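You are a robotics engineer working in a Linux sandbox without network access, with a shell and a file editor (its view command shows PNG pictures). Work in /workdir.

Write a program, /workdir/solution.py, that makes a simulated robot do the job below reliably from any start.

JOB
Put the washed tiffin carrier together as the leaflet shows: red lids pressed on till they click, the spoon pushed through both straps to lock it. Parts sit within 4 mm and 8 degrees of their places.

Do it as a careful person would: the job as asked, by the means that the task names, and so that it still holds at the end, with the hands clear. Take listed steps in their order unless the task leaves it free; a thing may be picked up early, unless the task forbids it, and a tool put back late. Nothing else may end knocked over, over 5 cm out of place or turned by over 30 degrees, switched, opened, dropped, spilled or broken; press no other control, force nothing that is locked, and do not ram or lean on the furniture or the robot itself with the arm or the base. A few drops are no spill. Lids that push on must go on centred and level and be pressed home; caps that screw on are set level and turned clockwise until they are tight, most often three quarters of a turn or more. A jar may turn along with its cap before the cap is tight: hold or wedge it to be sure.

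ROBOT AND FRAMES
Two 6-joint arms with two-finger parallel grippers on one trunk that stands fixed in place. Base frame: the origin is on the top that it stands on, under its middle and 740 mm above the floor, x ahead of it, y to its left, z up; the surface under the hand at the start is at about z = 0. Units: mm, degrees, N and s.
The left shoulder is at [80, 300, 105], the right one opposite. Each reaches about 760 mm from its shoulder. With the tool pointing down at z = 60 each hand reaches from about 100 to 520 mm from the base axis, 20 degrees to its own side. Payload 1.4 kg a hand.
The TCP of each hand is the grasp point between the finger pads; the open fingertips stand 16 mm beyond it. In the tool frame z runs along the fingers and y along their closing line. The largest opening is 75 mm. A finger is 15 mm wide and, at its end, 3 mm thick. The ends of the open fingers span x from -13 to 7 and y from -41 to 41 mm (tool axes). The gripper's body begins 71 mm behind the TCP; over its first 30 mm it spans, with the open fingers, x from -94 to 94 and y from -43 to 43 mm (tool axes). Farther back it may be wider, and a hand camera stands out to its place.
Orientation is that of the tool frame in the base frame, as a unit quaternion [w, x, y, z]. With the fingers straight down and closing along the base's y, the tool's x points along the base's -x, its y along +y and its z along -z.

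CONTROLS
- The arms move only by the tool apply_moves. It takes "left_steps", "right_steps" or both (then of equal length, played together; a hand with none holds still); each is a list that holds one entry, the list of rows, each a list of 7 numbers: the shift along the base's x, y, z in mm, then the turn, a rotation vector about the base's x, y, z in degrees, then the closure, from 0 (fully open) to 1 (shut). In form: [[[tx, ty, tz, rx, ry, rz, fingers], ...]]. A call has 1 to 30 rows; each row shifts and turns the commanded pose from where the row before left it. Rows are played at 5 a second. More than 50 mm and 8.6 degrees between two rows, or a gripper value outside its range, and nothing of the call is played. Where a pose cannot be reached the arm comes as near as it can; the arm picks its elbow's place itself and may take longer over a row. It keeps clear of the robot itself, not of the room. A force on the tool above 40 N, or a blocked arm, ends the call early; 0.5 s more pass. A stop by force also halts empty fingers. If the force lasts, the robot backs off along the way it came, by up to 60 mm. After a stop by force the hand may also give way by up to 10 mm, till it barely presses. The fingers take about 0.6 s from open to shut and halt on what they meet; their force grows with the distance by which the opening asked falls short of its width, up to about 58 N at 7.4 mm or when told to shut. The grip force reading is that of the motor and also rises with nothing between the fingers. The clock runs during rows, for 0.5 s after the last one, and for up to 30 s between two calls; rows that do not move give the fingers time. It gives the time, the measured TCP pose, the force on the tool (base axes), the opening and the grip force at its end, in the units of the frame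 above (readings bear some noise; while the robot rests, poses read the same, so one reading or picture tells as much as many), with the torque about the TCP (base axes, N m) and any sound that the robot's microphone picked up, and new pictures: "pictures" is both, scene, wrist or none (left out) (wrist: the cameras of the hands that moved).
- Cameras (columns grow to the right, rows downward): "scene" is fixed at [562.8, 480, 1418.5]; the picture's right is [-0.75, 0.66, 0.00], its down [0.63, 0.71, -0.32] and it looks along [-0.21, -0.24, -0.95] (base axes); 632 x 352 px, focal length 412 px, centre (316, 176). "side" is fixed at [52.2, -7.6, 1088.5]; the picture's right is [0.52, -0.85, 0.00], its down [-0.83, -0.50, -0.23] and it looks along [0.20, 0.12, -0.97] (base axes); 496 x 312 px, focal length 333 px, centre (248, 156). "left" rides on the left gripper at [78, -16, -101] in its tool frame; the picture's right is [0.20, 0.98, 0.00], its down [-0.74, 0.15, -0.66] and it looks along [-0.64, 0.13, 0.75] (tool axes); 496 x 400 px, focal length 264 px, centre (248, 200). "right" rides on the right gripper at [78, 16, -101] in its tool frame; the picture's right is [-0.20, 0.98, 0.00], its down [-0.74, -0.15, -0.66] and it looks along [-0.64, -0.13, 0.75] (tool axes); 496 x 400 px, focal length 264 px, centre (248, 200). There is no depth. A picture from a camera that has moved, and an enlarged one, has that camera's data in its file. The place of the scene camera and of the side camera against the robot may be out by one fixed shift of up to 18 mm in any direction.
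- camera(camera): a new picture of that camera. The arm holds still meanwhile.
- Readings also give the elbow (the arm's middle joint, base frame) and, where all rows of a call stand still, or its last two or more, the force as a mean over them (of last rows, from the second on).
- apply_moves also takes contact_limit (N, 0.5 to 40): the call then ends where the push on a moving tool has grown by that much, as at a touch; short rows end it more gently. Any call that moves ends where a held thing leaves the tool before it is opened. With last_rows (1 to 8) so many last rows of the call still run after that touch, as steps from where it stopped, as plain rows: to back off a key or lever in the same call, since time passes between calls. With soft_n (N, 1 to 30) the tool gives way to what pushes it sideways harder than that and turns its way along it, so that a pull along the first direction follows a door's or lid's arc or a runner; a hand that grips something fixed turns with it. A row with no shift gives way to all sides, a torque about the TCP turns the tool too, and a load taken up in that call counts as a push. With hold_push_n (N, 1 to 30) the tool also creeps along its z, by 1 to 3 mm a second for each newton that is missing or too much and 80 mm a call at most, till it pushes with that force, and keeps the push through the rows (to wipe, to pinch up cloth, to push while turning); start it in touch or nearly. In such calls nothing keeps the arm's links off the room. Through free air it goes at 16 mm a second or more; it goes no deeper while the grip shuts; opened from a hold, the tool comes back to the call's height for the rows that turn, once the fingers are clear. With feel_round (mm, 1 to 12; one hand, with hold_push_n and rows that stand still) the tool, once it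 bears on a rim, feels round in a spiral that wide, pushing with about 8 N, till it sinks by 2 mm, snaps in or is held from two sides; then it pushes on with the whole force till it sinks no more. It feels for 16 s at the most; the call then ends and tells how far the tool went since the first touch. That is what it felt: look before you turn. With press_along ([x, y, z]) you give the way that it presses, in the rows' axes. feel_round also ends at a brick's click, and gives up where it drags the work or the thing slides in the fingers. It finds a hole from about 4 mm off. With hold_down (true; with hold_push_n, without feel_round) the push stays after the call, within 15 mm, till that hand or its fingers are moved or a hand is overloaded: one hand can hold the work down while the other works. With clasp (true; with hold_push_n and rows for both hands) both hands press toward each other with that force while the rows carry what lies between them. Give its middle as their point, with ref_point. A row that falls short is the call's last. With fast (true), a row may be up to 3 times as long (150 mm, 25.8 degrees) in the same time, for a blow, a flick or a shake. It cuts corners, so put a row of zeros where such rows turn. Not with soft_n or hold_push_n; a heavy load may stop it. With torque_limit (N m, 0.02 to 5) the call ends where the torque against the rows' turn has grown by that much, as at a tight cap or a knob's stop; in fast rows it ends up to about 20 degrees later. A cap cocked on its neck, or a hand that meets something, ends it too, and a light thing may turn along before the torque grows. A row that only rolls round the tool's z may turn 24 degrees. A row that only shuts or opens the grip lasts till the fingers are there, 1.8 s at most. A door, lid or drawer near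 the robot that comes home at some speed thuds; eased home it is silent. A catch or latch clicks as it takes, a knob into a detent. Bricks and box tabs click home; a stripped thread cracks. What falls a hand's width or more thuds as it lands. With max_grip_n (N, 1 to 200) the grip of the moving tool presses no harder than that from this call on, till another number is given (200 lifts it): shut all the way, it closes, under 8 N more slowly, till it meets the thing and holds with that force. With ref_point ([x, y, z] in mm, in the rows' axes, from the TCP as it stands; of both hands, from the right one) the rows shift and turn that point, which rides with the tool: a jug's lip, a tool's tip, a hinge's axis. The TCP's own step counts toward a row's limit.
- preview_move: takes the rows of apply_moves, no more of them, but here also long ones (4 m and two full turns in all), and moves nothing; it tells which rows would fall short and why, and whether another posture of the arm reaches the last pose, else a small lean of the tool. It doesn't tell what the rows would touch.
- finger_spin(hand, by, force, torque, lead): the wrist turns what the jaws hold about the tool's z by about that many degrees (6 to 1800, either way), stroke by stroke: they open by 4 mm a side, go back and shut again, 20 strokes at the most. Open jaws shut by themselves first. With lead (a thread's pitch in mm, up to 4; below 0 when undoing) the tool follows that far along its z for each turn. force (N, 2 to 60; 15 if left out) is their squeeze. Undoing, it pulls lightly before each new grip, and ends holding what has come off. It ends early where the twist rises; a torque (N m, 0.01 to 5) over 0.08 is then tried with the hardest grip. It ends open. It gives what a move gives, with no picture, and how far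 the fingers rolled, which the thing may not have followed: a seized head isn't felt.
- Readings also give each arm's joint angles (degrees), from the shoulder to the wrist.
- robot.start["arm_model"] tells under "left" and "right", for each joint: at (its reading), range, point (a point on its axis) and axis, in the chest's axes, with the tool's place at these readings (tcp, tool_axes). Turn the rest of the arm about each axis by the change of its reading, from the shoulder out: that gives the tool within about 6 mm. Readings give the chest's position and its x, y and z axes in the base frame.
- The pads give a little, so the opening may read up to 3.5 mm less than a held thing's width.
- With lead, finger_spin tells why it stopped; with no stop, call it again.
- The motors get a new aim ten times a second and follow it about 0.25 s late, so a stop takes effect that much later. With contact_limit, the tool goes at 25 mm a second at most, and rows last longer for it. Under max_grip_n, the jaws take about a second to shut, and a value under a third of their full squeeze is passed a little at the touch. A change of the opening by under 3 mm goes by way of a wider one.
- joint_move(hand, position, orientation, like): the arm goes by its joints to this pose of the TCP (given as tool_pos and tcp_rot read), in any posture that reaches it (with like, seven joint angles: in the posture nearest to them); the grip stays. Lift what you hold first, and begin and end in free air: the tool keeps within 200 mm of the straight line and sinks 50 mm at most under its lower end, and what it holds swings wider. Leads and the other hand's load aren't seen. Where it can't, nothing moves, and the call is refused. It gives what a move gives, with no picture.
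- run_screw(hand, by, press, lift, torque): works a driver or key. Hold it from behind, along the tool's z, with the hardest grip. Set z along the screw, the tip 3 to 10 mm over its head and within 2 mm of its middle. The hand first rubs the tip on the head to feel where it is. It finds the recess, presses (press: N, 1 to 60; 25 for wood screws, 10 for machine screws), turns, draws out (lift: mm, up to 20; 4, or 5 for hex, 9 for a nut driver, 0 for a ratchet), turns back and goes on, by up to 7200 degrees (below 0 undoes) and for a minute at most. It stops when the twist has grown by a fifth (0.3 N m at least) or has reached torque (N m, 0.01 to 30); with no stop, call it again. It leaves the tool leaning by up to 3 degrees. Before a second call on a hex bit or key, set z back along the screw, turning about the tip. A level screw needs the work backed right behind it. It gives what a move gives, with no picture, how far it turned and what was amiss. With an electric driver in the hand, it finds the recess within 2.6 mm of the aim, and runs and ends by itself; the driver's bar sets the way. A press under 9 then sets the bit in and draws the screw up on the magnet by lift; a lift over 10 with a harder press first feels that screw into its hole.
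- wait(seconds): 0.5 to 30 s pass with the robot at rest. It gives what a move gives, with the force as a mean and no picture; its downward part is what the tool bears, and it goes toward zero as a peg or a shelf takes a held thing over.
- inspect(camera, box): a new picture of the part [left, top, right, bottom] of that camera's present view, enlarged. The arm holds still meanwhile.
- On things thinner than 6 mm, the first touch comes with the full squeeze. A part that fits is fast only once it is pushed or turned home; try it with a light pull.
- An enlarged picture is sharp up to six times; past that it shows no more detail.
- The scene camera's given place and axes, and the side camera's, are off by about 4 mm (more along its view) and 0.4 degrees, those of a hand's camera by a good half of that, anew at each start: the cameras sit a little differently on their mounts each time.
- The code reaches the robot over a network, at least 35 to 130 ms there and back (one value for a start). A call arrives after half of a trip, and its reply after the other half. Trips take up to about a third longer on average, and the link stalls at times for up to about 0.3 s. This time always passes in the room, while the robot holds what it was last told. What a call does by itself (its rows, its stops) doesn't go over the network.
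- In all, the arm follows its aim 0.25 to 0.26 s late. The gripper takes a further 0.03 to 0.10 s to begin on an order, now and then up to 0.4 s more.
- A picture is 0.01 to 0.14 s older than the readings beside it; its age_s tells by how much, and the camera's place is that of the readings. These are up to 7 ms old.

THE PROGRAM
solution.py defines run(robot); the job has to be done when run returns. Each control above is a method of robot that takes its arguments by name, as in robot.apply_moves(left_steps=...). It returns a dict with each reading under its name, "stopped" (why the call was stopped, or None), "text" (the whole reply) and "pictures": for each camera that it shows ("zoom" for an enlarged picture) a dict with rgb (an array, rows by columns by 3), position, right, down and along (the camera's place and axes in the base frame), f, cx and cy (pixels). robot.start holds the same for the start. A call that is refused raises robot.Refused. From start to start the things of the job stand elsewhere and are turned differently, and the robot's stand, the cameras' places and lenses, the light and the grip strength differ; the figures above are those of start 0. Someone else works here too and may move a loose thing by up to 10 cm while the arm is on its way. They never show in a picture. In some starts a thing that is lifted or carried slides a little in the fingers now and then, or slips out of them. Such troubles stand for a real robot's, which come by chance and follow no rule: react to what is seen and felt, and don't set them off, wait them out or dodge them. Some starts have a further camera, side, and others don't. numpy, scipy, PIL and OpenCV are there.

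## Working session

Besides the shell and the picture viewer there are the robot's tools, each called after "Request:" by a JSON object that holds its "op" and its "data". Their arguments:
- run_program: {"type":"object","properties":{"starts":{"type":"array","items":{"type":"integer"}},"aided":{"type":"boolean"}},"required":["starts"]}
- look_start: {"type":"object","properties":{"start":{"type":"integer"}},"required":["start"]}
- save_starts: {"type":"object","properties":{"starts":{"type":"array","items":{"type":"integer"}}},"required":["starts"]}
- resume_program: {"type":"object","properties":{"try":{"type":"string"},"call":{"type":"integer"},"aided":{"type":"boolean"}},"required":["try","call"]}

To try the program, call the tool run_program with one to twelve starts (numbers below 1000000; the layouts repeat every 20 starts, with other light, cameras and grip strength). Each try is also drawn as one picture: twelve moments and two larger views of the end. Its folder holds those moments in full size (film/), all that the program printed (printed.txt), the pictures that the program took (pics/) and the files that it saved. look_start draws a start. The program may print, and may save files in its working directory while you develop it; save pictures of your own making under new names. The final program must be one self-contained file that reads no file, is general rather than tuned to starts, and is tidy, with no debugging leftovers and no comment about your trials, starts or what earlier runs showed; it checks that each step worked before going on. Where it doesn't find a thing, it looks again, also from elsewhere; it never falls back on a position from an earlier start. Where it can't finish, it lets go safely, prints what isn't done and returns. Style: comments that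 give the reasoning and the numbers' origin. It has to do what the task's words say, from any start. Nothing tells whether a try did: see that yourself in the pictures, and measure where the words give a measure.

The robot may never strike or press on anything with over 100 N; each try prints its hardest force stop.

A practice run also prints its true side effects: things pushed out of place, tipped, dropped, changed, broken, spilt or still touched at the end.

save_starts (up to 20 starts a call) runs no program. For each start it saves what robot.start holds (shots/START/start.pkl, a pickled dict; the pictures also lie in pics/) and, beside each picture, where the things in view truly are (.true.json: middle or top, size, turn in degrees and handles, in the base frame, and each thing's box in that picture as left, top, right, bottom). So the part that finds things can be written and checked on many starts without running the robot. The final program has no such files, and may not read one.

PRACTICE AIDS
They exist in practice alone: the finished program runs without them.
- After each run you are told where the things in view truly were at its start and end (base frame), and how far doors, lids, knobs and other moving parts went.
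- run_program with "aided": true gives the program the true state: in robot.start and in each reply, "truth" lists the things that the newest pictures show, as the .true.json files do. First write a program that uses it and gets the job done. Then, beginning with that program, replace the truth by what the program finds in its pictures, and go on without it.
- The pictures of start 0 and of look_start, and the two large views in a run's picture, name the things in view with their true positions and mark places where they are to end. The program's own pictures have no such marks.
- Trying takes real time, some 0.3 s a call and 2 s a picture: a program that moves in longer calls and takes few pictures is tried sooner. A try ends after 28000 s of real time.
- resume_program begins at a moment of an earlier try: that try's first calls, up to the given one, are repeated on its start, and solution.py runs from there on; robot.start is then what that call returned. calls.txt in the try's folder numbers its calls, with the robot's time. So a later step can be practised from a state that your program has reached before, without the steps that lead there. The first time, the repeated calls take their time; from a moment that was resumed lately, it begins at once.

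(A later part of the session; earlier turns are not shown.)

```bash
cd /workdir && cat src/c_vision.py src/d_kinds.py src/d_overview.py
```

```text
# ======================================================================================
# Pictures, and fitting a part's edges to them
# ======================================================================================


class Picture:
    """One picture with its lens data; `frame` is the camera's pose as the robot reads it."""

    BINS = 12  # edge directions told apart in the coarse search

    def __init__(self, data):
        self.rgb = np.ascontiguousarray(data["rgb"])
        self.height, self.width = self.rgb.shape[:2]
        self.f = float(data["f"])
        self.centre = np.array([data["cx"], data["cy"]]) - 0.5  # pixel middles are at n + 0.5
        axes = np.stack([data["right"], data["down"], data["along"]], axis=1)
        self.frame = pose(data["position"], Rotation.from_matrix(axes).as_matrix())

    def pixels(self, points):
        """Where points, given in the camera's axes, show."""
        return self.centre + self.f * points[..., :2] / np.maximum(points[..., 2:], 1.0)

    def inside(self, pixels, border=3):
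        return ((pixels >= border) & (pixels < np.array([self.width, self.height]) - border)).all(-1)

    @staticmethod
    def sample(image, pixels):
        flat = pixels.reshape(-1, pixels.shape[-2], 2).astype(np.float32)
        values = cv2.remap(image, flat, None, cv2.INTER_LINEAR, borderMode=cv2.BORDER_REPLICATE)
        return values.reshape(pixels.shape[:-1] + image.shape[2:])

    def slopes(self):
        """Colour slopes along columns and rows, in units of the picture's own grain."""
        # The root evens out the contrast of edges in dark and in bright places.
        smooth = cv2.GaussianBlur(np.sqrt(self.rgb.astype(np.float32) + 8), (0, 0), 0.8)
        dx = cv2.Scharr(smooth, -1, 1, 0) / 32
        dy = cv2.Scharr(smooth, -1, 0, 1) / 32
        grain = np.percentile(norm(dx[::3, ::3]) + norm(dy[::3, ::3]), 35) / 2
        scale = np.float32(1 / np.clip(grain, 0.035, 0.08))
        return dx * scale, dy * scale

    def gaps(self):
        """For each edge direction, a map of the distance to the nearest such edge, in quarter pixels."""
        dx, dy = self.slopes
        xx, yy, xy = (np.einsum("ijk,ijk->ij", a, b) for a, b in ((dx, dx), (dy, dy), (dx, dy)))
        angle = 0.5 * np.arctan2(2 * xy, xx - yy)
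        strength = 20 * np.sqrt(np.hypot(xx - yy, 2 * xy))
        edges = cv2.Canny((strength * np.cos(angle)).astype(np.int16), (strength * np.sin(angle)).astype(np.int16),
                          45, 90, L2gradient=True) > 0
        maps = []
        for k in range(self.BINS):
            free = np.ones(edges.shape, np.uint8)
            free[edges] = np.abs(wrapped(np.degrees(angle[edges]) - 180 * k / self.BINS, 180)) > 16
            maps.append(cv2.convertScaleAbs(np.minimum(cv2.distanceTransform(free, cv2.DIST_L2, 3), 64), alpha=4))
        return np.stack(maps)

    def only(self, colour):
        """The same picture, but blind to edges that don't border on this colour (None: any)."""
        if colour is None:
            return self
        hue, spread, saturation = colour
        hsv = cv2.cvtColor(cv2.blur(self.rgb, (2, 2)), cv2.COLOR_RGB2HSV_FULL).astype(np.float32)
        right = (np.abs(wrapped(hsv[..., 0] * 360 / 256 - hue)) < spread) & (hsv[..., 1] > 255 * saturation) & (hsv[..., 2] > 25)
        near = cv2.dilate(cv2.erode(right.astype(np.uint8), np.ones((2, 2))), np.ones((9, 9)))
        result = copy.copy(self)
        result.slopes = [slope * near[..., None] for slope in self.slopes]
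        vars(result).pop("gaps", None)
        return result


def nearness(reach):
    """For each value of a map of gaps: 1 on an edge, fading over `reach` pixels."""
    return 1 / (1 + (np.arange(256, dtype=np.float32) / 4 / reach) ** 2)


def direction_bins(normals):
    return np.round(np.arctan2(normals[:, 1], normals[:, 0]) * Picture.BINS / np.pi).astype(int) % Picture.BINS


def balanced(values, labels):
    """A mean over edge points in which a small feature (a knob, a prong) counts nearly as much as a long edge."""
    _, feature, counts = np.unique(labels, return_inverse=True, return_counts=True)
    return float(np.average(values, weights=np.minimum(counts, 20)[feature] / counts[feature]))


class Outline:
    """The edge points of a shape that a camera can see, as they fall in a picture."""

    def __init__(self, picture, shape, in_camera, blockers=()):
        eye = inverse(in_camera)[:3, 3]
        points, tangents, labels = shape.edges_seen_from(eye)
        seen = carry(in_camera, points)
        keep = picture.inside(picture.pixels(seen)) & (seen[:, 2] > 20)
        for solid, solid_in_camera in blockers:
            back = inverse(solid_in_camera)
            keep[keep] = ~solid.hides(carry(back, seen[keep]), back[:3, 3])
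        points, seen, self.labels = points[keep], seen[keep], labels[keep]
        self.count = len(points)
        self.pixels = picture.pixels(seen)
        # How a point's pixel moves when the point moves along the shape's own axes.
        lens = np.zeros((self.count, 2, 3))
        lens[:, 0, 0] = lens[:, 1, 1] = 1
        lens[:, :, 2] = -seen[:, :2] / seen[:, 2:]
        lens = (lens * (picture.f / seen[:, 2])[:, None, None]) @ in_camera[:3, :3]
        along = unit(np.einsum("nij,nj->ni", lens, tangents[keep]))
        self.normals = np.stack([-along[:, 1], along[:, 0]], axis=1)
        swing = np.radians(np.cross(np.eye(3)[None], points[:, None]))
        self.motion = np.concatenate([lens, lens @ np.swapaxes(swing, 1, 2)], axis=2)
        self.across = np.einsum("ni,nij->nj", self.normals, self.motion)
        self.points = points

    def lie(self, picture, reach):
        """How well the outline lies near clear edges, from 0 to 1."""
        return balanced(self.edges_nearby(picture, reach)[1].max(axis=1), self.labels) if self.count else 0.0

    def edges_nearby(self, picture, reach):
        """Across each point: the offsets (pixels) of the picture's edges and how clear they are."""
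        offsets = np.arange(-reach, reach + 0.25, 0.5)
        spots = self.pixels[:, None] + offsets[None, :, None] * self.normals[:, None]
        nx, ny = self.normals[:, None, :1], self.normals[:, None, 1:]
        along = np.stack([-self.normals[:, 1], self.normals[:, 0]], axis=1)[:, None]
        dx, dy = (sum(picture.sample(slope, spots + k * along) for k in (-1.5, 0, 1.5)) / 3
                  for slope in picture.slopes)
        across, sideways = norm(dx * nx + dy * ny), norm(dy * nx - dx * ny)
        before, here, after = across[:, :-2], across[:, 1:-1], across[:, 2:]
        peak = (here > before) & (here >= after) & (here > 2 * sideways[:, 1:-1]) & (here > 1.6)
        vertex = 0.25 * (before - after) / np.minimum(before - 2 * here + after, -1e-6)
        return offsets[1:-1] + np.clip(vertex, -0.5, 0.5), peak * here ** 2 / (here ** 2 + 16)


class Fit:
    """A shape's pose in a camera's axes, how sure it is, and how much of the outline backs it."""

    def __init__(self, in_camera, information, matched, labels):
        self.in_camera, self.information = in_camera, information
        self.matched, self.labels = matched, labels
        self.count = len(matched)
        self.support, self.likeness = float(matched.mean()), balanced(matched, labels)


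def search_pose(picture, shape, guess, covariance, blockers, size):
    """The few poses within the uncertainty of a guess whose outlines lie best on the edges.

    A swarm of poses is drawn from the uncertainty and scored on blurred edge maps; the best
    breed the next, narrower swarm, which is scored on sharper maps.
    """
    outline = Outline(picture, shape, guess, blockers)
    if outline.count < 12:
        return []
    chosen = np.linspace(0, outline.count - 1, min(outline.count, 140)).astype(int)
    points, bins = outline.points[chosen].astype(np.float32), direction_bins(outline.normals[chosen])
    values, vectors = np.linalg.eigh(covariance)
    root = vectors * np.sqrt(np.maximum(values, 1e-12))
    effect = outline.across[chosen] @ root  # pixels across the edges for each sigma
    gains, ways = np.linalg.eigh(effect.T @ effect / len(chosen))
    gains = np.sqrt(np.maximum(gains, 1e-9))
    rng = np.random.default_rng(0)

    def scores(swarm, reach):
        steps = swarm @ root.T
        frames = np.zeros((len(swarm), 4, 4), np.float32)
        frames[:, :3, :3], frames[:, :3, 3], frames[:, 3, 3] = rotation(steps[:, 3:]), steps[:, :3], 1
        pixels = np.rint(picture.pixels(carry(guess @ frames, points))).astype(int)
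        gaps = picture.gaps[bins, np.clip(pixels[..., 1], 0, picture.height - 1), np.clip(pixels[..., 0], 0, picture.width - 1)]
        return nearness(reach)[gaps].mean(axis=1) - 0.004 * (swarm ** 2).sum(axis=1)

    def best_apart(swarm, score, spacing, count):
        spots, picked = swarm @ ways * gains, []
        score = score.copy()
        while len(picked) < count and np.isfinite(score).any():
            picked.append(int(np.argmax(score)))
            score[norm(spots - spots[picked[-1]]) < spacing] = -np.inf
        return swarm[picked]

    reaches = [r for r in (10, 5, 2.5) if r < gains.max() / 1.5] + [1.2]
    swarm = rng.normal(size=(size, 6)) * 1.3
    swarm[0] = 0
    for reach in reaches:
        for share in (1.0, 0.5):
            parents = best_apart(swarm, scores(swarm, reach), share * reach, size // 180)
            spread = np.minimum(0.6 * share * reach / gains, 0.7)
            swarm = np.repeat(parents, 50, axis=0)
            swarm += (rng.normal(size=swarm.shape) * spread) @ ways.T * (np.arange(len(swarm)) % 50 > 0)[:, None]
    return [nudged(guess, root @ best) for best in best_apart(swarm, scores(swarm, 1.2), 1.5, 1 + size // 1000)]


def refine_pose(picture, shape, start, guess, covariance, blockers=()):
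    """Least squares on the distances between outline and edges; far or faint edges count less.

    Blur makes dark things look smaller and bright ones larger. So a seventh unknown lets the
    outline swell by a fraction of a pixel, lest that be taken for a change of distance.
    """
    prior = np.pad(np.linalg.inv(covariance), (0, 1))
    prior[6, 6] = 1 / 0.35 ** 2
    current, fit = start, None
    for sigma in (2.0, 1.2, 0.8):
        outline = Outline(picture, shape, current, blockers)
        if outline.count < 12:
            return None
        spokes = outline.pixels - outline.pixels.mean(axis=0)
        across = np.column_stack([outline.across, (outline.normals * spokes).sum(axis=1) / norm(spokes).mean()])
        offsets, clarity = outline.edges_nearby(picture, 3 * sigma + 1)
        away, step = np.append(step_between(guess, current), 0), np.zeros(7)
        for _ in range(4):
            misfit = offsets - (across @ step)[:, None]
            likely = clarity * np.exp(-0.5 * (misfit / sigma) ** 2)
            likely /= likely.sum(axis=1, keepdims=True) + 0.12
            # Neighbouring points share their errors: some 30 of them are independent, each to 0.5 pixel.
            weight = min(1.0, 30 / outline.count) / 0.5 ** 2
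            information = weight * (across.T * likely.sum(axis=1)) @ across
            pull = weight * across.T @ (likely * offsets).sum(axis=1)
            step = np.linalg.solve(information + prior, pull - prior @ away)
        current = nudged(current, step[:6])
        misfit = offsets - (across @ step)[:, None]
        matched = np.minimum((clarity * np.exp(-0.5 * (misfit / 1.0) ** 2)).max(axis=1) / 0.6, 1)
        swell = information[:6, 6]
        information = information[:6, :6] - np.outer(swell, swell) / (information[6, 6] + prior[6, 6])
        fit = Fit(current, information, matched, outline.labels)
    fit.surprise = float(step_between(guess, current) @ prior[:6, :6] @ step_between(guess, current))
    fit.score = fit.support - 0.004 * fit.surprise
    return fit


def fit_pose(picture, shape, guess, covariance, blockers=(), size=3000):
    """The best fit of a shape near a guess of its pose in the camera's axes, or None."""
    starts = search_pose(picture, shape, guess, covariance, blockers, size)
    fits = [refine_pose(picture, shape, start, guess, covariance, blockers) for start in starts]
    return max((fit for fit in fits if fit), key=lambda fit: fit.score, default=None)

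# ======================================================================================
# The kinds of parts, and the ways to take hold of them
# ======================================================================================

FINGER_END = np.array([(7, 0, 16), (-5, 0, 16)], float)  # the two corners of a fingertip


def pinch(x, y, low, heading, tilt):
    """The tool's pose that has the pads at x, y and the fingers' lowest corner at the level `low`."""
    turn = hand_turn(heading, tilt)
    pad = carry(turn, (0, 0, 9))
    return shifted(turn, (x - pad[0], y - pad[1], low - carry(turn, FINGER_END)[:, 2].min()))


class Kind:
    """A kind of thing.

    It looks the same after a turn by `period` (0 if it is round), and its edges at the height
    `level` make up its outline from above. `grips` are tool poses in its axes, each with a cost
    (mm of clearance worth giving for it); between the pads it is `width` wide.
    """

    def __init__(self, name, shape, period, level=0.0, width=0.0, grips=(), colour=None):
        self.name, self.shape, self.period, self.level = name, shape, period, level
        self.width, self.colour = width, colour
        self.turns = np.array([upright(0, 0, 0, yaw) for yaw in range(0, 360, period or 12)])
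        self.grips = np.array([grip for grip, _ in grips])
        self.costs = np.array([cost for _, cost in grips])
        self.balls = balls_round(shape, 5.0) if grips else None
        self.height = shape.bounds[1, 2]
        self.radius = norm(shape.points[:, :2]).max(initial=0)
        self.top = (np.abs(shape.points[:, 2] - level) < 1) & (np.abs(shape.tangents[:, 2]) < 0.1)
        radii = norm(shape.points[:, :2])
        self.circle = self.top.any() and np.ptp(radii[self.top]) < 3.5
        if self.circle:
            self.top &= radii > radii[self.top].max() - 0.5  # an inner edge may be lost in glare

    def fills(self, opening):
        """Whether shut fingers that stop at this opening hold the thing; the pads give by up to 3.5 mm."""
        return max(self.width - 4.5, 0.8) < opening < self.width + 4

    def covers(self, points):
        """Which of these points lie above or below the thing."""
        low, high = self.shape.bounds[:, :2]
        return norm(points[:, :2]) < high[1] if self.circle else ((points[:, :2] > low) & (points[:, :2] < high)).all(axis=1)


def round_grips(*lows):
    return [(pinch(0, 0, low, 0, tilt), abs(tilt - 15) / 25 + extra)
            for low, extra in lows for tilt in (-20, -10, 0, 10, 20, 30, 38, 46)]


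def rim_grips(height):
    """Across the wall. A tilted fin lies less far along the curved wall than an upright one."""
    middle = (TIN_RADIUS + TIN_INSIDE) / 2
    return [(pinch(middle * np.cos(np.radians(angle)), middle * np.sin(np.radians(angle)), height - 17, angle + way, tilt),
             abs(tilt - 28) / 10)
            for angle in range(30, 151, 12) for way in (-90, 90) for tilt in (10, 20, 28, 36, 44)]


def strap_grips():
    return [(pinch((STRAP_IN + STRAP_OUT) / 2, 0, 150, heading, tilt), abs(tilt - 30) / 20)
            for heading in (-90, 90) for tilt in (0, 10, 20, 30, 40, 50)]


def divider_grips():
    return [(pinch(x, 0, DIVIDER_HEIGHT - 10, 0, tilt), abs(x) / 20 + abs(tilt - 15) / 25)
            for x in (-38, -32, -26, -20, -14, 14, 24) for tilt in (-10, 0, 5, 10, 15, 20, 26, 34, 42)]


def bar_grips():
    return [(pinch(x, 0, 37, 0, tilt), abs(x) / 10 + abs(tilt - 25) / 25)
            for x in (-24, -12, 0, 12) for tilt in (0, 10, 20, 28, 36, 44, 52)]


def bowl_grips():
    """Across the bowl, which stays outside the straps; from behind it, the camera looks along the shaft."""
    return [(pinch(SPOON_BOWL + 2, 0, -6.5, heading, tilt), abs(tilt - 25) / 25 + extra)
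            for heading, extra in ((180, 0), (0, 4)) for tilt in (-10, 0, 10, 18, 26, 34, 42)]


# Hue, its spread (degrees) and least saturation.
RED, ORANGE, YELLOW, GREEN = (358, 14, 0.35), (23, 12, 0.35), (45, 12, 0.45), (125, 35, 0.25)

FRAME = Kind("frame", frame_shape(), 180, 7.7, STRAP_OUT - STRAP_IN, strap_grips())
TWO_WELL_TIN = Kind("two-well tin", well_tin_shape(), 180, WELL_TIN, 2.6, rim_grips(WELL_TIN))
GROOVED_TIN = Kind("deep tin", deep_tin_shape(), 180, DEEP_TIN, 2.6, rim_grips(DEEP_TIN))
POT = Kind("pot", pot_shape(), 0, POT_HEIGHT, 45, round_grips((POT_HEIGHT - 14, 0), (POT_HEIGHT - 9, 1.5)))
POT_LID = Kind("red lid", pot_lid_shape(), 0, POT_LID_HEIGHT, 52, round_grips((2.5, 0)), RED)
LONG_DIVIDER = Kind("long divider", divider_shape(104, True), 180, DIVIDER_HEIGHT, 3, divider_grips(), GREEN)
SHORT_DIVIDER = Kind("short divider", divider_shape(92, False), 180, DIVIDER_HEIGHT, 3, divider_grips(), ORANGE)
FLAT_LID = Kind("flat lid", lid_shape(55.5, 0, 2, 7.8, 4.5, 12.8, 14), 0, 2, 15.6, round_grips((4.5, 0)))
KNOB_LID = Kind("knobbed lid", lid_shape(60.5, TIN_FOOT, 8, 15.6, 9.4, 19.6, 21), 0, 8, 31.2, round_grips((10.5, 0)))
HANDLE = Kind("handle", handle_shape(), 180, 4, 16, bar_grips())
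SPOON = Kind("spoon", spoon_shape(), 360, 0, 27, bowl_grips())
HOLDER, RESTS = Kind("holder", holder_shape(), 180), Kind("spoon rests", rests_shape(), 360)
CREAM_TRAY = Kind("cream tray", tray_shape(165, 190), 180, TRAY_RIM)
YELLOW_TRAY = Kind("yellow tray", tray_shape(165, 170), 180, TRAY_RIM, colour=YELLOW)
ROOM = Kind("room", room_shape(), 360)

# ======================================================================================
# Finding parts anywhere on the table
# ======================================================================================

TABLE = np.array([(-90.0, -620.0), (730.0, 620.0)])  # the part of the table that the arms reach


def lens_matrix(picture):
    """From a direction in the base frame to a pixel."""
    return np.array([[picture.f, 0, picture.centre[0]], [0, picture.f, picture.centre[1]], [0, 0, 1]]) @ picture.frame[:3, :3].T


def plan_view(pictures, area=TABLE):
    """Pictures from one place, pieced together and redrawn as if that camera looked straight down.

    A millimetre of the table is a pixel. Whatever is level keeps its true shape in this view.
    The first picture only fills what the others leave out.
    """
    eye, (height, width) = pictures[0].frame[:3, 3], (area[1] - area[0]).astype(int)
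    view = Picture(dict(rgb=np.zeros((height, width, 3), np.uint8), f=eye[2], cx=area[1, 1] - eye[1], cy=area[1, 0] - eye[0],
                        position=eye, right=(0, -1, 0), down=(-1, 0, 0), along=(0, 0, -1)))
    total, weights = np.full((height, width, 3), 1e-4 * pictures[0].rgb.mean(), np.float32), np.full((height, width), 1e-4, np.float32)
    for picture in pictures:
        rows, columns = (np.minimum(np.arange(n), np.arange(n)[::-1]) for n in (picture.height, picture.width))
        fading = np.minimum(np.minimum.outer(rows, columns), 25).astype(np.float32) ** 2 * (1e-4 if picture is pictures[0] else 1)
        mapping = lens_matrix(picture) @ np.linalg.inv(lens_matrix(view))
        weight = cv2.warpPerspective(fading, mapping, (width, height), flags=cv2.WARP_INVERSE_MAP | cv2.INTER_LINEAR)
        total += weight[..., None] * cv2.warpPerspective(picture.rgb, mapping, (width, height), borderMode=cv2.BORDER_REPLICATE,
                                                         flags=cv2.WARP_INVERSE_MAP | cv2.INTER_LINEAR)
        weights += weight
    view.rgb = np.rint(total / weights[..., None]).astype(np.uint8)
    return view


def likely_places(view, kind, floor):
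    """Poses at which a kind's outline from above lies best on a plan view's edges."""
    shape, step = kind.shape, 2
    # Each feature gets as many points, however short its edges are.
    features = [np.flatnonzero(kind.top & (shape.labels == label)) for label in np.unique(shape.labels[kind.top])]
    chosen = np.concatenate([f[np.linspace(0, len(f) - 1, 60 // len(features)).astype(int)] for f in features])
    points, tangents = shape.points[chosen] * (1, 1, 0), shape.tangents[chosen]
    depth = view.frame[2, 3] - floor - kind.level
    reach = norm(points).max() * view.f / depth
    # Turns that move the outline's far end by about five pixels; one turn will do for a circle.
    yaws = [0.0] if kind.circle else np.arange(0, kind.period, np.degrees(5 / reach))
    border = int(reach / step) + 2
    maps = np.pad((100 * nearness(2.0 if kind.circle else 3.0)).astype(np.int16)[view.gaps[:, ::step, ::step]], [(0, 0), (border,) * 2, (border,) * 2])
    height, width = np.array(maps.shape[1:]) - 2 * border
    best, best_yaw = np.zeros((height, width), np.float32), np.zeros((height, width))
    for yaw in yaws:
        turn = view.frame[:3, :3].T @ rotation((0, 0, yaw))
        shifts = np.rint((points @ turn.T)[:, :2] * view.f / depth / step).astype(int) + border
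        total = np.zeros((height, width), np.int16)
        for (column, row), direction in zip(shifts, direction_bins(np.cross(UP, tangents) @ turn.T)):
            total += maps[direction, row:row + height, column:column + width]
        best_yaw[total > best] = yaw
        best = np.maximum(best, total)
    best /= 100 * len(points)
    # Where edges of all directions crowd, anything fits.
    crowd = cv2.blur(maps.mean(axis=0, dtype=np.float32), (border, border))[border:-border, border:-border] / 100
    best = (best - crowd) / (1.05 - crowd)
    rows, columns = np.nonzero((best == cv2.dilate(best, np.ones((9, 9)))) & (best > 0.3))
    for k in np.argsort(-best[rows, columns])[:60]:
        across = (step * np.array([columns[k], rows[k]]) - view.centre) * depth / view.f
        top = carry(view.frame, (*across, depth))
        yield upright(*top[:2], floor, best_yaw[rows[k], columns[k]])


def overlap(kind, place, other, at):
    """Whether two things would stand in each other."""
    return any(a.covers(carry(inverse(p) @ q, b.shape.points[b.top] * 0.8)).any() for a, p, b, q in ((kind, place, other, at), (other, at, kind, place)))
```

```bash
cd /workdir && cat src/d_planning0.py src/d_tracking.py src/e_arm.py
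```

```text
# ======================================================================================
# Keeping clear: the arm as balls, the room as solids, and ways between them
# ======================================================================================

FINGERS = {side: finger_shape(side) for side in BOTH}
PALMS = {side: palm_shape(side) for side in BOTH}
# The fingertips go into tight places and are covered finely, the rest more loosely.
FINGER_BALLS = np.vstack([balls_round(solid, slack) for solid, slack in zip(FINGERS[1].solids, (1.6, 3.5, 7.0))])
PALM_BALLS = {side: np.vstack([balls_round(solid, 7.0) for solid in PALMS[side].solids]) for side in BOTH}
MM_PER_DEGREE = np.array([8.0, 8.0, 7.0, 4.5, 3.2, 2.5])  # how far each joint swings the far end of the hand
CLEAR = 30.0  # clearances are worked out up to this
ROOMY = 24.0  # with this much the arm may go at full pace
HOPELESS = -3.0  # the balls stand out of the hand by 2 to 7 mm, so a slight overlap need not be a touch


def link_rods(side, joints):
    """End points and radii of upper arm, elbow, forearm and wrist link; the forearm is set off by 60 mm."""
    shoulder, elbow, knuckle, wrist, _ = arm_points(side, joints)
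    axis = unit(np.cross(UP, (wrist - arm_foot(side)) * [1, 1, 0]))
    along, bend = unit(knuckle - elbow), np.radians(ELBOW_STRAIGHT)
    bump = elbow + 60 * (np.sin(bend) * along + np.cos(bend) * np.cross(along, axis))
    return [(shoulder, elbow, 46.0), (elbow, bump, 55.0), (bump, knuckle, 40.0), (knuckle, wrist, 42.0)]


class Obstacles:
    """Solids in the base frame, sorted out by their bounds before any exact distance is taken."""

    def __init__(self, solids):
        self.solids = list(solids)
        self.low, self.high = np.array([solid.bounds for solid in self.solids]).transpose(1, 0, 2)

    def clearance(self, middles, radii):
        """For each of several sets of balls, the least gap to anything."""
        gaps = np.full(middles.shape[:2], CLEAR)
        reach = radii + CLEAR
        low, high = (middles - reach[:, None]).transpose(2, 0, 1), (middles + reach[:, None]).transpose(2, 0, 1)
        near = ((low.min(axis=2).T[:, None] < self.high) & (high.max(axis=2).T[:, None] > self.low)).all(axis=2)
        for index in np.flatnonzero(near.any(axis=0)):
            sets = np.flatnonzero(near[:, index])
            close = np.ones((len(sets), len(radii)), bool)
            for axis in range(3):
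                close &= (low[axis, sets] < self.high[index, axis]) & (high[axis, sets] > self.low[index, axis])
            which, ball = np.nonzero(close)
            if len(ball):
                gap = self.solids[index].distance(middles[sets[which], ball]) - radii[ball]
                gaps[sets[which], ball] = np.minimum(gaps[sets[which], ball], gap)
        return gaps.min(axis=1)


class Reach:
    """What one arm can do among obstacles, with a given opening and load (balls in the tool's axes).

    Joint angles are meant as the arm reads them; `offsets` and `mount` turn them into the true pose.
    """

    def __init__(self, side, offsets, mount, solids, opening, load=None):
        self.side, self.offsets, self.mount = side, offsets, mount
        self.obstacles = Obstacles(solids)
        fingers = [FINGER_BALLS * (1, s, 1, 1) + (0, s * opening / 2, 0, 0) for s in BOTH]
        self.balls = np.vstack(fingers + [PALM_BALLS[side]] + ([] if load is None else [load]))
        # The wrist motor is always close to the forearm; what sticks out may swing into the own arm.
        self.outer = norm(self.balls[:, :3] - (-44, 0, -166)) > 110

    def joints(self, tools):
        return joints_for(self.side, inverse(self.mount) @ tools) - self.offsets

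    def tools(self, joints):
        return self.mount @ tool_pose(self.side, joints + self.offsets)

    def room(self, joints):
        return np.minimum(joint_room(joints), joint_room(joints + self.offsets))

    def clearance(self, joints):
        """The least gap (mm) between arm, hand or load and anything else, for a stack of postures."""
        return np.concatenate([self._clearance(joints[k:k + 100]) for k in range(0, len(joints), 100)] + [[]])

    def _clearance(self, joints):
        hand = carry(self.tools(joints), self.balls[:, :3])
        gap = self.obstacles.clearance(hand, self.balls[:, 3])
        rods = link_rods(self.side, joints + self.offsets)
        shares = [np.linspace(0.45, 1, 5), np.array([1.0]), np.linspace(0.15, 1, 7), np.array([1.0])]
        links = np.concatenate([a[:, None] + share[:, None] * (b - a)[:, None]
                                for (a, b, _), share in zip(rods, shares)], axis=1)
        radii = np.concatenate([[rod[2]] * len(share) for rod, share in zip(rods, shares)])
        gap = np.minimum(gap, self.obstacles.clearance(carry(self.mount, links), radii))
        outer, sizes = hand[:, self.outer][:, ::3], self.balls[self.outer, 3][::3]
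        for (a, b, radius), spare in ((rods[0], 15), (rods[2], -10)):
            own = segment_gap(outer, a[:, None], b[:, None]) - sizes - radius - spare
            gap = np.minimum(gap, own.min(axis=1))
        # Near joint 1's axis a small step of the wrist would swing the whole arm round.
        return np.minimum(gap, norm((rods[3][1] - arm_foot(self.side))[:, :2]) - 70)

    def ease(self, tools):
        """For rows of tool poses: the least clearance along each row, cut down near the joints' limits."""
        joints = self.joints(tools)
        room = self.room(joints).min(axis=1) - 1
        result = np.where(room > 0, np.minimum(3 * room, CLEAR), -np.inf)
        for k in range(tools.shape[1]):
            alive = result > HOPELESS
            result[alive] = np.minimum(result[alive], self.clearance(joints[alive, k]))
        return np.where(result > HOPELESS, result, -np.inf)

    def lead(self, start):
        """Postures that lead out of a tight place, along the straight line of the tool with most room."""
        if self.clearance(start[None])[0] >= ROOMY:
            return [start]
        ways = unit([way for way in itertools.product((-1, 0, 1), (-1, 0, 1), (0, 1)) if any(way)])
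        tool = self.tools(start)
        flat = upright(0, 0, 0, yaw_of(tool))[:3, :3]
        joints = self.joints(np.array([[shifted(tool, flat @ way * far) for far in range(10, 170, 10)] for way in ways]))
        gaps = np.full(joints.shape[:2], -np.inf)
        within = self.room(joints) > 1
        gaps[within] = self.clearance(joints[within])
        least = np.minimum.accumulate(gaps, axis=1)
        worths = np.minimum(least, 12) + np.minimum(gaps, ROOMY + 2) / 2 - np.arange(gaps.shape[1]) / 20
        way, far = np.unravel_index(np.argmax(worths), worths.shape)
        if not np.isfinite(worths[way, far]):
            return [start]
        return [start, *joints[way, far % 7:far + 1:7]]

    def route(self, start, goal):
        """Postures that lead from start to goal in straight joint moves, or None."""
        ends = self.clearance(np.array([start, goal]))
        if self.clearance(np.linspace(start, goal, int(norm((goal - start) * MM_PER_DEGREE) / 10) + 3)).min() >= min(ends.min(), ROOMY) - 1 > 8:
            return [start, goal]
        first, last = self.lead(start), self.lead(goal)
        middle = self.way(first[-1], last[-1], ROOMY) or self.way(first[-1], last[-1], 10.0)
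        return middle and first[:-1] + middle + last[-2::-1]

    def way(self, start, goal, margin):
        """Postures that lead from start to goal with a margin, or None.

        Two trees of free moves grow toward each other. Next to its ends, which may lie in tight
        places, the way needs only as much room as these have.
        """
        ends = np.array([start, goal])
        tight = self.clearance(ends)
        tight = np.minimum(0.8 * tight, tight - 1)

        def free_part(a, b):
            """How much of the move from a to b is free (0 to 1)."""
            shares = np.linspace(0, 1, int(norm((b - a) * MM_PER_DEGREE) / 14) + 2)[1:]
            for first in range(0, len(shares), 24):
                joints = a + shares[first:first + 24, None] * (b - a)
                needed = (tight + 0.1 * norm((joints[:, None] - ends) * MM_PER_DEGREE)).min(axis=1)
                blocked = np.flatnonzero(self.clearance(joints) < np.minimum(needed, margin))
                if len(blocked):
                    return shares[first + blocked[0] - 1] if first + blocked[0] else 0.0
            return 1.0

        def grow(tree, aim):
            branch = min(tree, key=lambda chain: norm((chain[-1] - aim) * MM_PER_DEGREE))
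            share = free_part(branch[-1], aim)
            if share > 0:
                tree.append(branch + [branch[-1] + (share if share == 1 else 0.8 * share) * (aim - branch[-1])])
            return share

        rng = np.random.default_rng(0)
        trees, aim = ([[start]], [[goal]]), goal
        for attempt in range(600):
            first, second = trees[attempt % 2], trees[1 - attempt % 2]
            if grow(first, aim) > 0 and grow(second, first[-1][-1]) == 1:
                chain = trees[0][-1] + trees[1][-1][-2::-1]
                break
            spread = rng.choice([60, 150, 300]) / MM_PER_DEGREE
            aim = second[rng.integers(len(second))][-1] + rng.normal(size=6) * spread
            aim = np.clip(aim, JOINT_LOW + 2 + np.abs(self.offsets), JOINT_HIGH - 2 - np.abs(self.offsets))
        else:
            return None
        for _ in range(12 if len(chain) > 2 else 0):  # cut corners
            (i, j), (u, v) = np.sort(rng.choice(len(chain) - 1, 2, replace=False)), rng.random(2)
            a, b = chain[i] + u * (chain[i + 1] - chain[i]), chain[j] + v * (chain[j + 1] - chain[j])
            if free_part(a, b) == 1:
                chain = chain[:i + 1] + [a, b] + chain[j + 1:]
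        short, at = [chain[0]], 0
        while at < len(chain) - 1:
            at = next(k for k in range(len(chain) - 1, at, -1) if k == at + 1 or free_part(chain[at], chain[k]) == 1)
            short.append(chain[at])
        return short

# ======================================================================================
# Where things are: a tree of poses, with one Kalman filter for all their errors
#
# The arms' readings are off by several degrees, and the cameras sit loosely on their mounts.
# These errors stay put, so each picture of a part also teaches the filter about the arm.
# ======================================================================================


def variances(*sigmas):
    return np.diag(np.square(np.array(sigmas, float)))


def passed_down(local):
    """How a small step of a pose shows in the axes of another that is fixed to it at `local`."""
    turn, result = local[:3, :3].T, np.zeros((6, 6))
    result[:3, :3] = result[3:, 3:] = turn
    result[:3, 3:] = turn @ np.radians(np.cross(np.eye(3), local[:3, 3])).T
    return result


class Node:
    """A pose relative to a parent (None: the base frame). Its error is a step in its own axes."""

    def __init__(self, parent, local):
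        self.parent, self.local, self.slot = parent, local, None

    @property
    def pose(self):
        return self.local if self.parent is None else self.parent.pose @ self.local

    @property
    def place(self):
        return self.pose[:3, 3]

    def own_sway(self):
        return np.eye(6)

    def correct(self, step):
        self.local = nudged(self.local, step)

    def rides_on(self, other):
        return self is other or (self.parent is not None and self.parent.rides_on(other))


class Links(Node):
    """The tool's pose from the joints. The errors: six joint offsets, and the arm's shift and tilt on its foot."""

    def __init__(self, side, joints):
        self.parent, self.slot, self.side = None, None, side
        self.home, self.errors = joints, np.zeros(11)
        self.set_joints(joints)

    def set_joints(self, joints):
        self.joints = joints
        trials = self.errors + np.vstack([np.zeros(11), 0.01 * np.eye(11)])
        mounts = np.tile(np.eye(4), (len(trials), 1, 1))
        mounts[:, :3, :3] = rotation(np.pad(trials[:, 9:], ((0, 0), (0, 1))))
        # The readings are truest where the hand starts, so the shift counts from there.
        homes = mounts @ tool_pose(self.side, self.home + trials[:, :6])
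        mounts = shifted(mounts, trials[:, 6:9] + tool_pose(self.side, self.home)[:3, 3] - homes[:, :3, 3])
        tools = mounts @ tool_pose(self.side, joints + trials[:, :6])
        self.offsets, self.mount, self.local = self.errors[:6], mounts[0], tools[0]
        steps = inverse(tools[0]) @ tools[1:]
        self._sway = np.hstack([steps[:, :3, 3], rotation_vector(steps)]).T / 0.01

    def own_sway(self):
        return self._sway

    def correct(self, step):
        self.errors = self.errors + step
        self.set_joints(self.joints)


class Part(Node):
    def __init__(self, kind, parent, local):
        super().__init__(parent, local)
        self.kind, self.shape = kind, kind.shape

    @property
    def solid(self):
        return Placed(self.shape, self.pose)

    @property
    def lineage(self):
        """The part, and one after the other the parts that it stands on."""
        return [self] + (self.parent.lineage if isinstance(self.parent, Part) else [])

    @property
    def footing(self):
        return self.lineage[-1]


class Belief:
    """The joint uncertainty of all nodes."""

    def __init__(self):
        self.nodes, self.covariance = [], np.zeros((0, 0))

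    def add(self, node, *sigmas):
        size = len(self.covariance)
        node.slot = slice(size, size + len(sigmas))
        self.covariance = np.pad(self.covariance, (0, len(sigmas)))
        self.nodes.append(node)
        self.loosen(node, *sigmas)
        return node

    def loosen(self, node, *sigmas):
        self.covariance[node.slot, node.slot] += variances(*sigmas)

    def sway(self, node):
        """The step of a node's pose in the base frame for each error of the state."""
        if node is None:
            return np.zeros((6, len(self.covariance)))
        result = passed_down(node.local) @ self.sway(node.parent)
        if node.slot:
            result[:, node.slot] += node.own_sway()
        return result

    def relative(self, node, base):
        """A node's pose in the axes of another, and the sway of that."""
        local = node.pose if base is None else inverse(base.pose) @ node.pose
        return local, self.sway(node) - passed_down(local) @ self.sway(base)

    def doubt(self, node, base):
        sway = self.relative(node, base)[1]
        return sway @ self.covariance @ sway.T

    def learn(self, node, base, found, information, doubt):
        """Take in a fit of a node's relative pose that was made with `doubt` as its prior."""
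        local, sway = self.relative(node, base)
        cross = self.covariance @ sway.T
        change = cross @ np.linalg.solve(doubt, step_between(local, found))
        self.covariance -= cross @ np.linalg.solve(np.eye(6) + information @ doubt, information) @ cross.T
        self.covariance = (self.covariance + self.covariance.T) / 2
        for other in self.nodes:
            other.correct(change[other.slot])

    def assume(self, node, base, local, information):
        """Take in that a node stands at this relative pose."""
        doubt = self.doubt(node, base) + 1e-6 * np.eye(6)
        present = self.relative(node, base)[0]
        step = doubt @ np.linalg.solve(np.eye(6) + information @ doubt, information @ step_between(present, local))
        self.learn(node, base, nudged(present, step), information, doubt)

    def transform(self, node, rows):
        """Replace a node's errors by this blend of all errors."""
        self.covariance[node.slot] = rows @ self.covariance
        self.covariance[:, node.slot] = self.covariance @ rows.T

    def hand_over(self, node, parent):
        """From now on the node moves with this parent."""
        node.local, sway = self.relative(node, parent)
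        node.parent = parent
        self.transform(node, sway)

    def reset(self, node, parent, local, *sigmas):
        """Forget where a node was."""
        node.parent, node.local = parent, local
        self.transform(node, np.zeros((6, len(self.covariance))))
        self.loosen(node, *sigmas)

    def fade(self, node, kept, *sigmas):
        """Let a small error partly give way to a fresh one of the same size."""
        rows = np.zeros((6, len(self.covariance)))
        rows[:, node.slot] = kept * np.eye(6)
        self.transform(node, rows)
        node.local = nudged(np.eye(4), kept * step_between(np.eye(4), node.local))
        self.loosen(node, *np.sqrt(1 - kept ** 2) * np.array(sigmas))

# ======================================================================================
# The arms
# ======================================================================================

WIDE_OPEN = 75.0
# Upright over its foot, an arm hides little from the cameras and is out of the other's way.
REST = np.array([0.0, -15, 50, 25, 90, 0])
WOBBLE = (0.5, 0.5, 0.5, 0.15, 0.15, 0.15)  # what fixed joint offsets leave unexplained (mm, degrees)
STICKING = np.array([0.1, 0.2, 0.2, 0.5, 0.5, 0.5])  # degrees by which friction holds each joint back
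MOST_SAG = 2.0  # degrees; more than a joint gives under the weight of arm and part


class Trouble(Exception):
    """A step didn't go as planned."""


class Lost(Trouble):
    """A part isn't where it was believed to be."""

    def __init__(self, part):
        super().__init__(f"the {part.kind.name} isn't where it was")
        self.part = part


class Missing(Exception):
    """A part can't be found at all."""


class Arm:
    """One arm: what it reads, what it was last told (`aim`), and what the filter makes of it."""

    def __init__(self, name, belief, reply):
        self.name, self.side, self.belief = name, SIDE[name], belief
        # The readings are off most at the wrist: the tool is said to lie 2 to 6 degrees from them.
        self.links = belief.add(Links(self.side, self.joints_in(reply)), 0.6, 0.6, 0.6, 3.5, 1.6, 2.5, 3, 3, 3, 0.7, 0.7)
        self.tool = belief.add(Node(self.links, np.eye(4)), *WOBBLE)
        self.camera = belief.add(Node(self.tool, camera_mount(self.side)), 1.3, 1.3, 2.8, 0.2, 0.2, 0.2)
        self.aim, self.sag, self.opening, self.held = self.joints, np.zeros(6), WIDE_OPEN, None
        self.note(reply)

    @property
    def joints(self):
        return self.links.joints

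    def joints_in(self, reply):
        """The tool's pose is read more finely than the joint angles, so these are worked out from it."""
        w, x, y, z = reply[f"{self.name}_tcp_rot"]
        joints = joints_for(self.side, pose(reply[f"{self.name}_tool_pos"], Rotation.from_quat([x, y, z, w]).as_matrix()))
        listed = np.delete(reply[f"{self.name}_joint angles"], 2)
        return joints if np.abs(joints - listed).max() < 1.5 else listed

    def note(self, reply):
        joints = self.joints_in(reply)
        moved = norm((joints - self.joints) * MM_PER_DEGREE)
        if moved > 1.5:
            self.belief.fade(self.tool, np.exp(-(moved + 20) / 300), *WOBBLE)
        self.links.set_joints(joints)
        self.width = reply[f"{self.name}_grip_width"]
        self.force = np.array(reply[f"{self.name}_contact_force"])

    def joints_to(self, tool):
        """The readings at which the tool truly has this pose."""
        return joints_for(self.side, inverse(self.links.mount) @ tool @ inverse(self.tool.local)) - self.links.offsets

    def miss(self, tool, point):
        """How far a point of the tool is from where this pose has it, and the turn that is missing."""
        here = self.tool.pose
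        return carry(tool, point) - carry(here, point), rotation_vector(tool[:3, :3] @ here[:3, :3].T)

    def fingers(self):
        return [Placed(FINGERS[s], self.tool.pose @ pose((0, s * self.width / 2, 0))) for s in BOTH]

    def rods(self):
        rods = link_rods(self.side, self.joints + self.links.offsets)
        return [Rod(*carry(self.links.mount, [a, b]), radius) for a, b, radius in rods]

    def solids(self):
        return self.rods() + self.fingers() + [Placed(PALMS[self.side], self.tool.pose)]
```

```bash
cd /workdir && cat src/f_cell.py
```

```text
# ======================================================================================
# Moving and looking
# ======================================================================================

CLUTTER = 48.0  # a hand on its way stays above this level, in case a thing has been moved unseen
FIT_FLOOR = variances(0.15, 0.15, 0.15, 0.06, 0.06, 0.06)  # the shapes are no truer than this
SEEN = 0.62  # a part counts as seen if this share of its outline lies on edges


class Cell:
    """The robot and what it believes of the things around it."""

    def __init__(self, robot):
        self.robot, self.belief = robot, Belief()
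        self.arms = [Arm(name, self.belief, robot.start) for name in SIDE]
        self.parts, self.trays, self.room, self.stand = [], [], None, stand_solids()
        self.lenses = {name: Picture(data) for name, data in robot.start["pictures"].items()}
        self.heard = ""
        for arm in self.arms:
            self.see_fingers(arm, self.lenses[arm.name])

    def other(self, arm):
        return self.arms[arm is self.arms[0]]

    def note(self, reply):
        for arm in self.arms:
            arm.note(reply)
        self.heard += f" {reply.get('heard') or ''}"

    # ---- what is in the way

    def solids(self, without=()):
        """The room and the parts, save those that ride on the given nodes."""
        room = [Placed(solid, thing.pose) for thing in [self.room, *self.trays] if thing for solid in thing.shape.solids]
        parts = [part.solid for part in self.parts if not any(part.rides_on(node) for node in without)]
        return self.stand + room + parts

    def reach(self, arm, opening, without=(), load=None, extra=(), alone=False):
        """`alone` plans as if the other arm were at rest."""
        solids = self.solids([arm.tool, *without]) + list(extra) + ([] if alone else self.other(arm).solids())
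        return Reach(arm.side, arm.links.offsets, arm.links.mount, solids, opening, load)

    def reach_on_the_way(self, arm, alone=False):
        load = None
        if arm.held:
            load = np.column_stack([carry(arm.held.local, arm.held.kind.balls[:, :3]), arm.held.kind.balls[:, 3]])
        return self.reach(arm, max(arm.width, arm.opening), load=load, alone=alone)

    # ---- moving

    def play(self, arm, postures, **options):
        """Command these postures one after the other, a row each. Returns why it ended early, if it did."""
        closure = float(np.clip(1 - arm.opening / WIDE_OPEN, 0, 1))
        tools = tool_pose(arm.side, np.array([arm.aim, *postures]))
        turns = rotation_vector(tools[1:, :3, :3] @ np.swapaxes(tools[:-1, :3, :3], 1, 2))
        rows = [[*step, closure] for step in np.hstack([np.diff(tools[:, :3, 3], axis=0), turns]).round(4).tolist()]
        for first in range(0, len(rows), 30):
            try:
                reply = self.robot.apply_moves(**{f"{arm.name}_steps": [rows[first:first + 30]]}, **options)
            except self.robot.Refused as refusal:
                raise Trouble(f"the robot refused a move: {refusal}")
            self.note(reply)
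            ended = reply["stopped"] or next((key for key in reply if "out of reach" in key), None)
            # After a stop the rows count from where the arm is.
            arm.aim = arm.joints if ended else postures[:first + 30][-1]
            if ended and arm.held:
                self.pause()  # if the part has slipped out, the fingers need a moment to show it
            if arm.held and not arm.held.kind.fills(arm.width):
                part, arm.held = arm.held, None
                self.belief.hand_over(part, None)
                raise Lost(part)
            if ended:
                return ended

    def pause(self):
        self.note(self.robot.wait(seconds=0.5))

    def set_opening(self, arm, opening):
        arm.opening = min(opening, WIDE_OPEN)
        self.play(arm, [arm.aim, arm.aim])

    def travel(self, arm, goal):
        """Go to a posture by a free way."""
        if norm((goal - arm.joints) * MM_PER_DEGREE) < 15:
            return
        reach = self.reach_on_the_way(arm)
        reach.obstacles = Obstacles(reach.obstacles.solids + [Hull(corners((-2e3, 2e3), (-2e3, 2e3), (-9, CLUTTER - ROOMY)))])
        way = reach.route(arm.joints, goal)
        if way is None:
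            raise Trouble(f"no free way for the {arm.name} arm")
        postures = []
        for a, b in zip(way, way[1:]):
            # Rows stay well under 50 mm and 8.6 degrees, and are shorter where there is little room.
            # They are halved at either end, and a row of rest follows, lest the trailing arm cut the corner.
            joints = np.linspace(a, b, 11)
            pace = np.clip(reach.clearance(joints[1:-1]).mean() / ROOMY, 0.3, 0.8 if arm.held else 1.0)
            tools = tool_pose(arm.side, joints)
            steps = inverse(tools[:-1]) @ tools[1:]
            count = int(10 * max(norm(steps[:, :3, 3]).max() / 44, norm(rotation_vector(steps)).max() / 7.8) / pace) + 1
            shares = np.append(np.arange(count) + 0.5, [count, count]) / count
            postures += list(a + shares[:, None] * (b - a) + arm.sag)
        ended = self.play(arm, postures)
        if ended:
            raise Trouble(f"the {arm.name} arm was stopped on its way: {ended}")

    def rest(self, arm):
        if norm((arm.joints - REST) * MM_PER_DEGREE) > 60:
            self.travel(arm, REST)

    def glide(self, arm, tool, point=(0, 0, 0), slack=0.3, **options):
        """Make a short move toward a true pose of the tool, so that above all `point` gets to its place.

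        The wrist's joints stick most, and each of their jerks throws the tool a millimetre off. So
        they stay as they are while they are right within `slack` degrees, and the three big joints
        make up for that. Each joint is aimed ahead by its friction; what is then left is taken for sag.
        """
        exact = arm.joints_to(tool)
        if joint_room(exact) < -4:
            raise Trouble(f"the {arm.name} arm can't reach that far")
        start = arm.joints
        moving = np.abs(exact - start) > [0, 0, 0, slack, slack, slack]
        goal = np.where(moving, exact, start)
        places = carry(tool_pose(arm.side, np.vstack([exact, goal + np.eye(4, 6, -1)])), [point])[:, 0]
        goal[:3] += np.linalg.solve((places[2:] - places[1]).T, places[0] - places[1])
        ahead = np.clip((goal - start) * [0.25, 0.25, 0.25, 9, 9, 9], -STICKING, STICKING)
        step = step_between(*tool_pose(arm.side, np.array([start, goal])))
        count = int(max(norm(step[:3]) / 8, norm(step[3:]) / 4)) + 1
        ended = self.play(arm, list(np.linspace(start, goal, count + 1)[1:] + ahead + arm.sag), **options)
        if not ended and norm(arm.force) < 8:
            arm.sag = np.clip(arm.sag + 0.4 * moving * (goal - arm.joints), -MOST_SAG, MOST_SAG)
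        return ended

    def settle(self, arm, tool, tolerance, point=(0, 0, 0), slack=0.5, tries=6):
        """Glide till a point of the tool is within the tolerance of its place; its height counts half."""
        for _ in range(tries):
            shift, turn = arm.miss(tool, point)
            if norm(shift * (1, 1, 0.5)) < tolerance and norm(turn) < 1.6 * slack:
                return
            ended = self.glide(arm, tool, point, slack)
            if ended:
                raise Trouble(f"the {arm.name} hand was stopped: {ended}")

    # ---- looking

    def snap(self, name, box=None):
        if box is None:
            return Picture(self.robot.camera(camera=name)["pictures"][name])
        return Picture(self.robot.inspect(camera=name, box=[int(side) for side in box])["pictures"]["zoom"])

    def photograph(self, arm, *parts):
        """A picture of these parts, enlarged to about two pixels a millimetre if they are far away."""
        self.pause()
        lens, size = self.lenses[arm.name], np.array(self.lenses[arm.name].rgb.shape[1::-1])
        points = np.vstack([carry(self.belief.relative(part, arm.camera)[0], part.shape.points[::5]) for part in parts])
        distance = max(points[:, 2].min(), 50)
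        doubt = max(np.sqrt(np.trace(self.belief.doubt(part, arm.camera)[:3, :3])) for part in parts)
        low, high = np.clip(bounds_of(lens.pixels(points), (12 + 2 * doubt) * lens.f / distance), 0, size)
        share = max(((high - low) / size).max(), lens.f / distance / 2.2)
        if share > 0.75:
            return self.snap(arm.name)
        corner = np.clip((low + high - share * size) / 2, 0, size * (1 - share))
        return self.snap(arm.name, [*corner, *(corner + share * size)])

    def blockers(self, camera, part):
        """The solids that may stand between a camera and a part, in the camera's axes."""
        solids = self.stand + [other.solid for other in self.parts if other is not part]
        if self.room and part is not self.room:
            solids.append(Placed(self.room.shape.solids[0], self.room.pose))  # the leaflet
        for arm in self.arms:
            solids += arm.fingers() + [Placed(RAIL, arm.tool.pose)] if camera.rides_on(arm.camera) else arm.solids()
        low, high = np.array([solid.bounds for solid in solids]).transpose(1, 0, 2)
        ends = carry(part.pose, bounds_of(part.shape.points))
        near = segment_gap((low + high) / 2, camera.place, ends.mean(axis=0)) < (norm(high - low) + norm(ends[1] - ends[0])) / 2
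        back = inverse(camera.pose)
        return [(solid, back) for solid, chosen in zip(solids, near) if chosen]

    def see_fingers(self, arm, picture):
        """The fingers' outline tells how the camera sits on its mount."""
        guess, doubt = self.belief.relative(arm.tool, arm.camera)[0], self.belief.doubt(arm.tool, arm.camera) + FIT_FLOOR
        fit = fit_pose(picture, finger_edges(arm.width, arm.side), guess, doubt)
        if fit and fit.support > 0.45:
            self.belief.learn(arm.tool, arm.camera, fit.in_camera, fit.information, doubt)

    def see(self, picture, camera, part, play=None, loose=None, enough=SEEN):
        """Fit a part in a picture and learn from it. Returns the fit, or None if the part isn't there.

        If it doesn't fit well where it should be, it (or `loose`, on which it rides) may have
        shifted by `play` (six sigmas).
        """
        (guess, sway), blockers = self.belief.relative(part, camera), self.blockers(camera, part)
        doubt = self.belief.doubt(part, camera) + FIT_FLOOR
        picture = picture.only(part.kind.colour)
        fit = fit_pose(picture, part.shape, guess, doubt, blockers)
        if play is not None and not (fit and fit.support > 0.85 and fit.surprise < 10):
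            sway = sway[:, (loose or part).slot]
            more = doubt + sway @ variances(*play) @ sway.T
            wider = fit_pose(picture, part.shape, guess, more, blockers)
            if wider and wider.support >= enough and (not fit or wider.score > fit.score + 0.06):
                self.belief.loosen(loose or part, *play)
                fit, doubt = wider, more
        if not fit or fit.support < enough or fit.surprise > 40:
            return None
        self.belief.learn(part, camera, fit.in_camera, fit.information, doubt)
        return fit

    def viewpoints(self, arm, spot, distances=(210, 290, 400), slopes=(20, 35, 50, 65, 80)):
        """Free postures from which the hand's camera has a spot in view just beyond the fingertips."""
        tools = []
        for heading, slope, distance in itertools.product(range(0, 360, 20), slopes, distances):
            # The camera looks 41 degrees ahead of the fingers; they leave its view free up to 8 degrees short of that.
            camera = hand_turn(heading, 69 - slope) @ arm.camera.local
            sight = rotation((0, 0, heading)) @ rotation((0, slope, 0)) @ [1, 0, 0]
            tools.append(shifted(hand_turn(heading, 69 - slope), spot - distance * sight - camera[:3, 3]))
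        reach = self.reach_on_the_way(arm)
        tools = np.array(tools)
        tools = tools[(tools[:, 2, 3] > CLUTTER + 25) & (reach.room(reach.joints(tools)) > 6)]
        joints = reach.joints(tools)
        return joints[reach.clearance(joints) > 26]

    def in_view(self, picture, camera, part):
        """The share of a part's outline that a picture should show."""
        in_camera = self.belief.relative(part, camera)[0]
        shown = Outline(picture, part.shape, in_camera, self.blockers(camera, part)).count
        return shown / max(len(part.shape.edges_seen_from(inverse(in_camera)[:3, 3])[0]), 1)

    def views_of(self, arm, part, near):
        """Postures from which a part shows well and from close by, the best first; `near` is where the arm goes next."""
        tool, reach = tool_pose(arm.side, near), self.reach_on_the_way(arm)
        back = unit(tool[:3, 0] * (1, 1, 0))
        views = joints_for(arm.side, np.array([shifted(tool, far * back + up * UP)
                                               for far in (50, 100, 160) for up in (-30, 0, 40)]))
        views = views[reach.room(views) > 2]
        views = np.vstack([near, views[reach.clearance(views) > 20],
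                           self.viewpoints(arm, carry(part.pose, (0, 0, part.kind.height / 2)))])
        ways = norm((views - near) * MM_PER_DEGREE)
        chosen, worths, present = np.argsort(ways)[:24], [], arm.joints
        for index in chosen:
            arm.links.set_joints(views[index])
            worths.append(min(self.in_view(self.lenses[arm.name], arm.camera, part), 0.75) - ways[index] / 3000
                          - norm(part.place - arm.camera.place) / 2000)
        arm.links.set_joints(present)
        return views[chosen[np.argsort(worths)[::-1]]]

    def calibrate(self, arm, frame):
        """Look at the frame and what stands round it from very different postures."""
        views = self.viewpoints(arm, carry(frame.pose, (0, 0, 60)), (270, 350, 430))
        taken = [views[np.argmin(norm((views - np.median(views, axis=0)) * MM_PER_DEGREE))]]
        sightings = 0
        for attempt in range(7):
            self.travel(arm, taken[-1])
            self.pause()
            picture = self.snap(arm.name)
            if self.see(picture, arm.camera, frame):
                sightings += 1
                for part in self.parts:
                    near = part.kind.radius and norm(part.place - arm.camera.place) < 450
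                    if part is not frame and near and self.in_view(picture, arm.camera, part) > 0.7:
                        self.see(picture, arm.camera, part, enough=0.7)
            if sightings == 4 or attempt - sightings >= 2:
                break
            taken.append(views[np.argmax(norm(views[:, None] - taken).min(axis=1))])
        if sightings < 2:
            raise Lost(frame)
```

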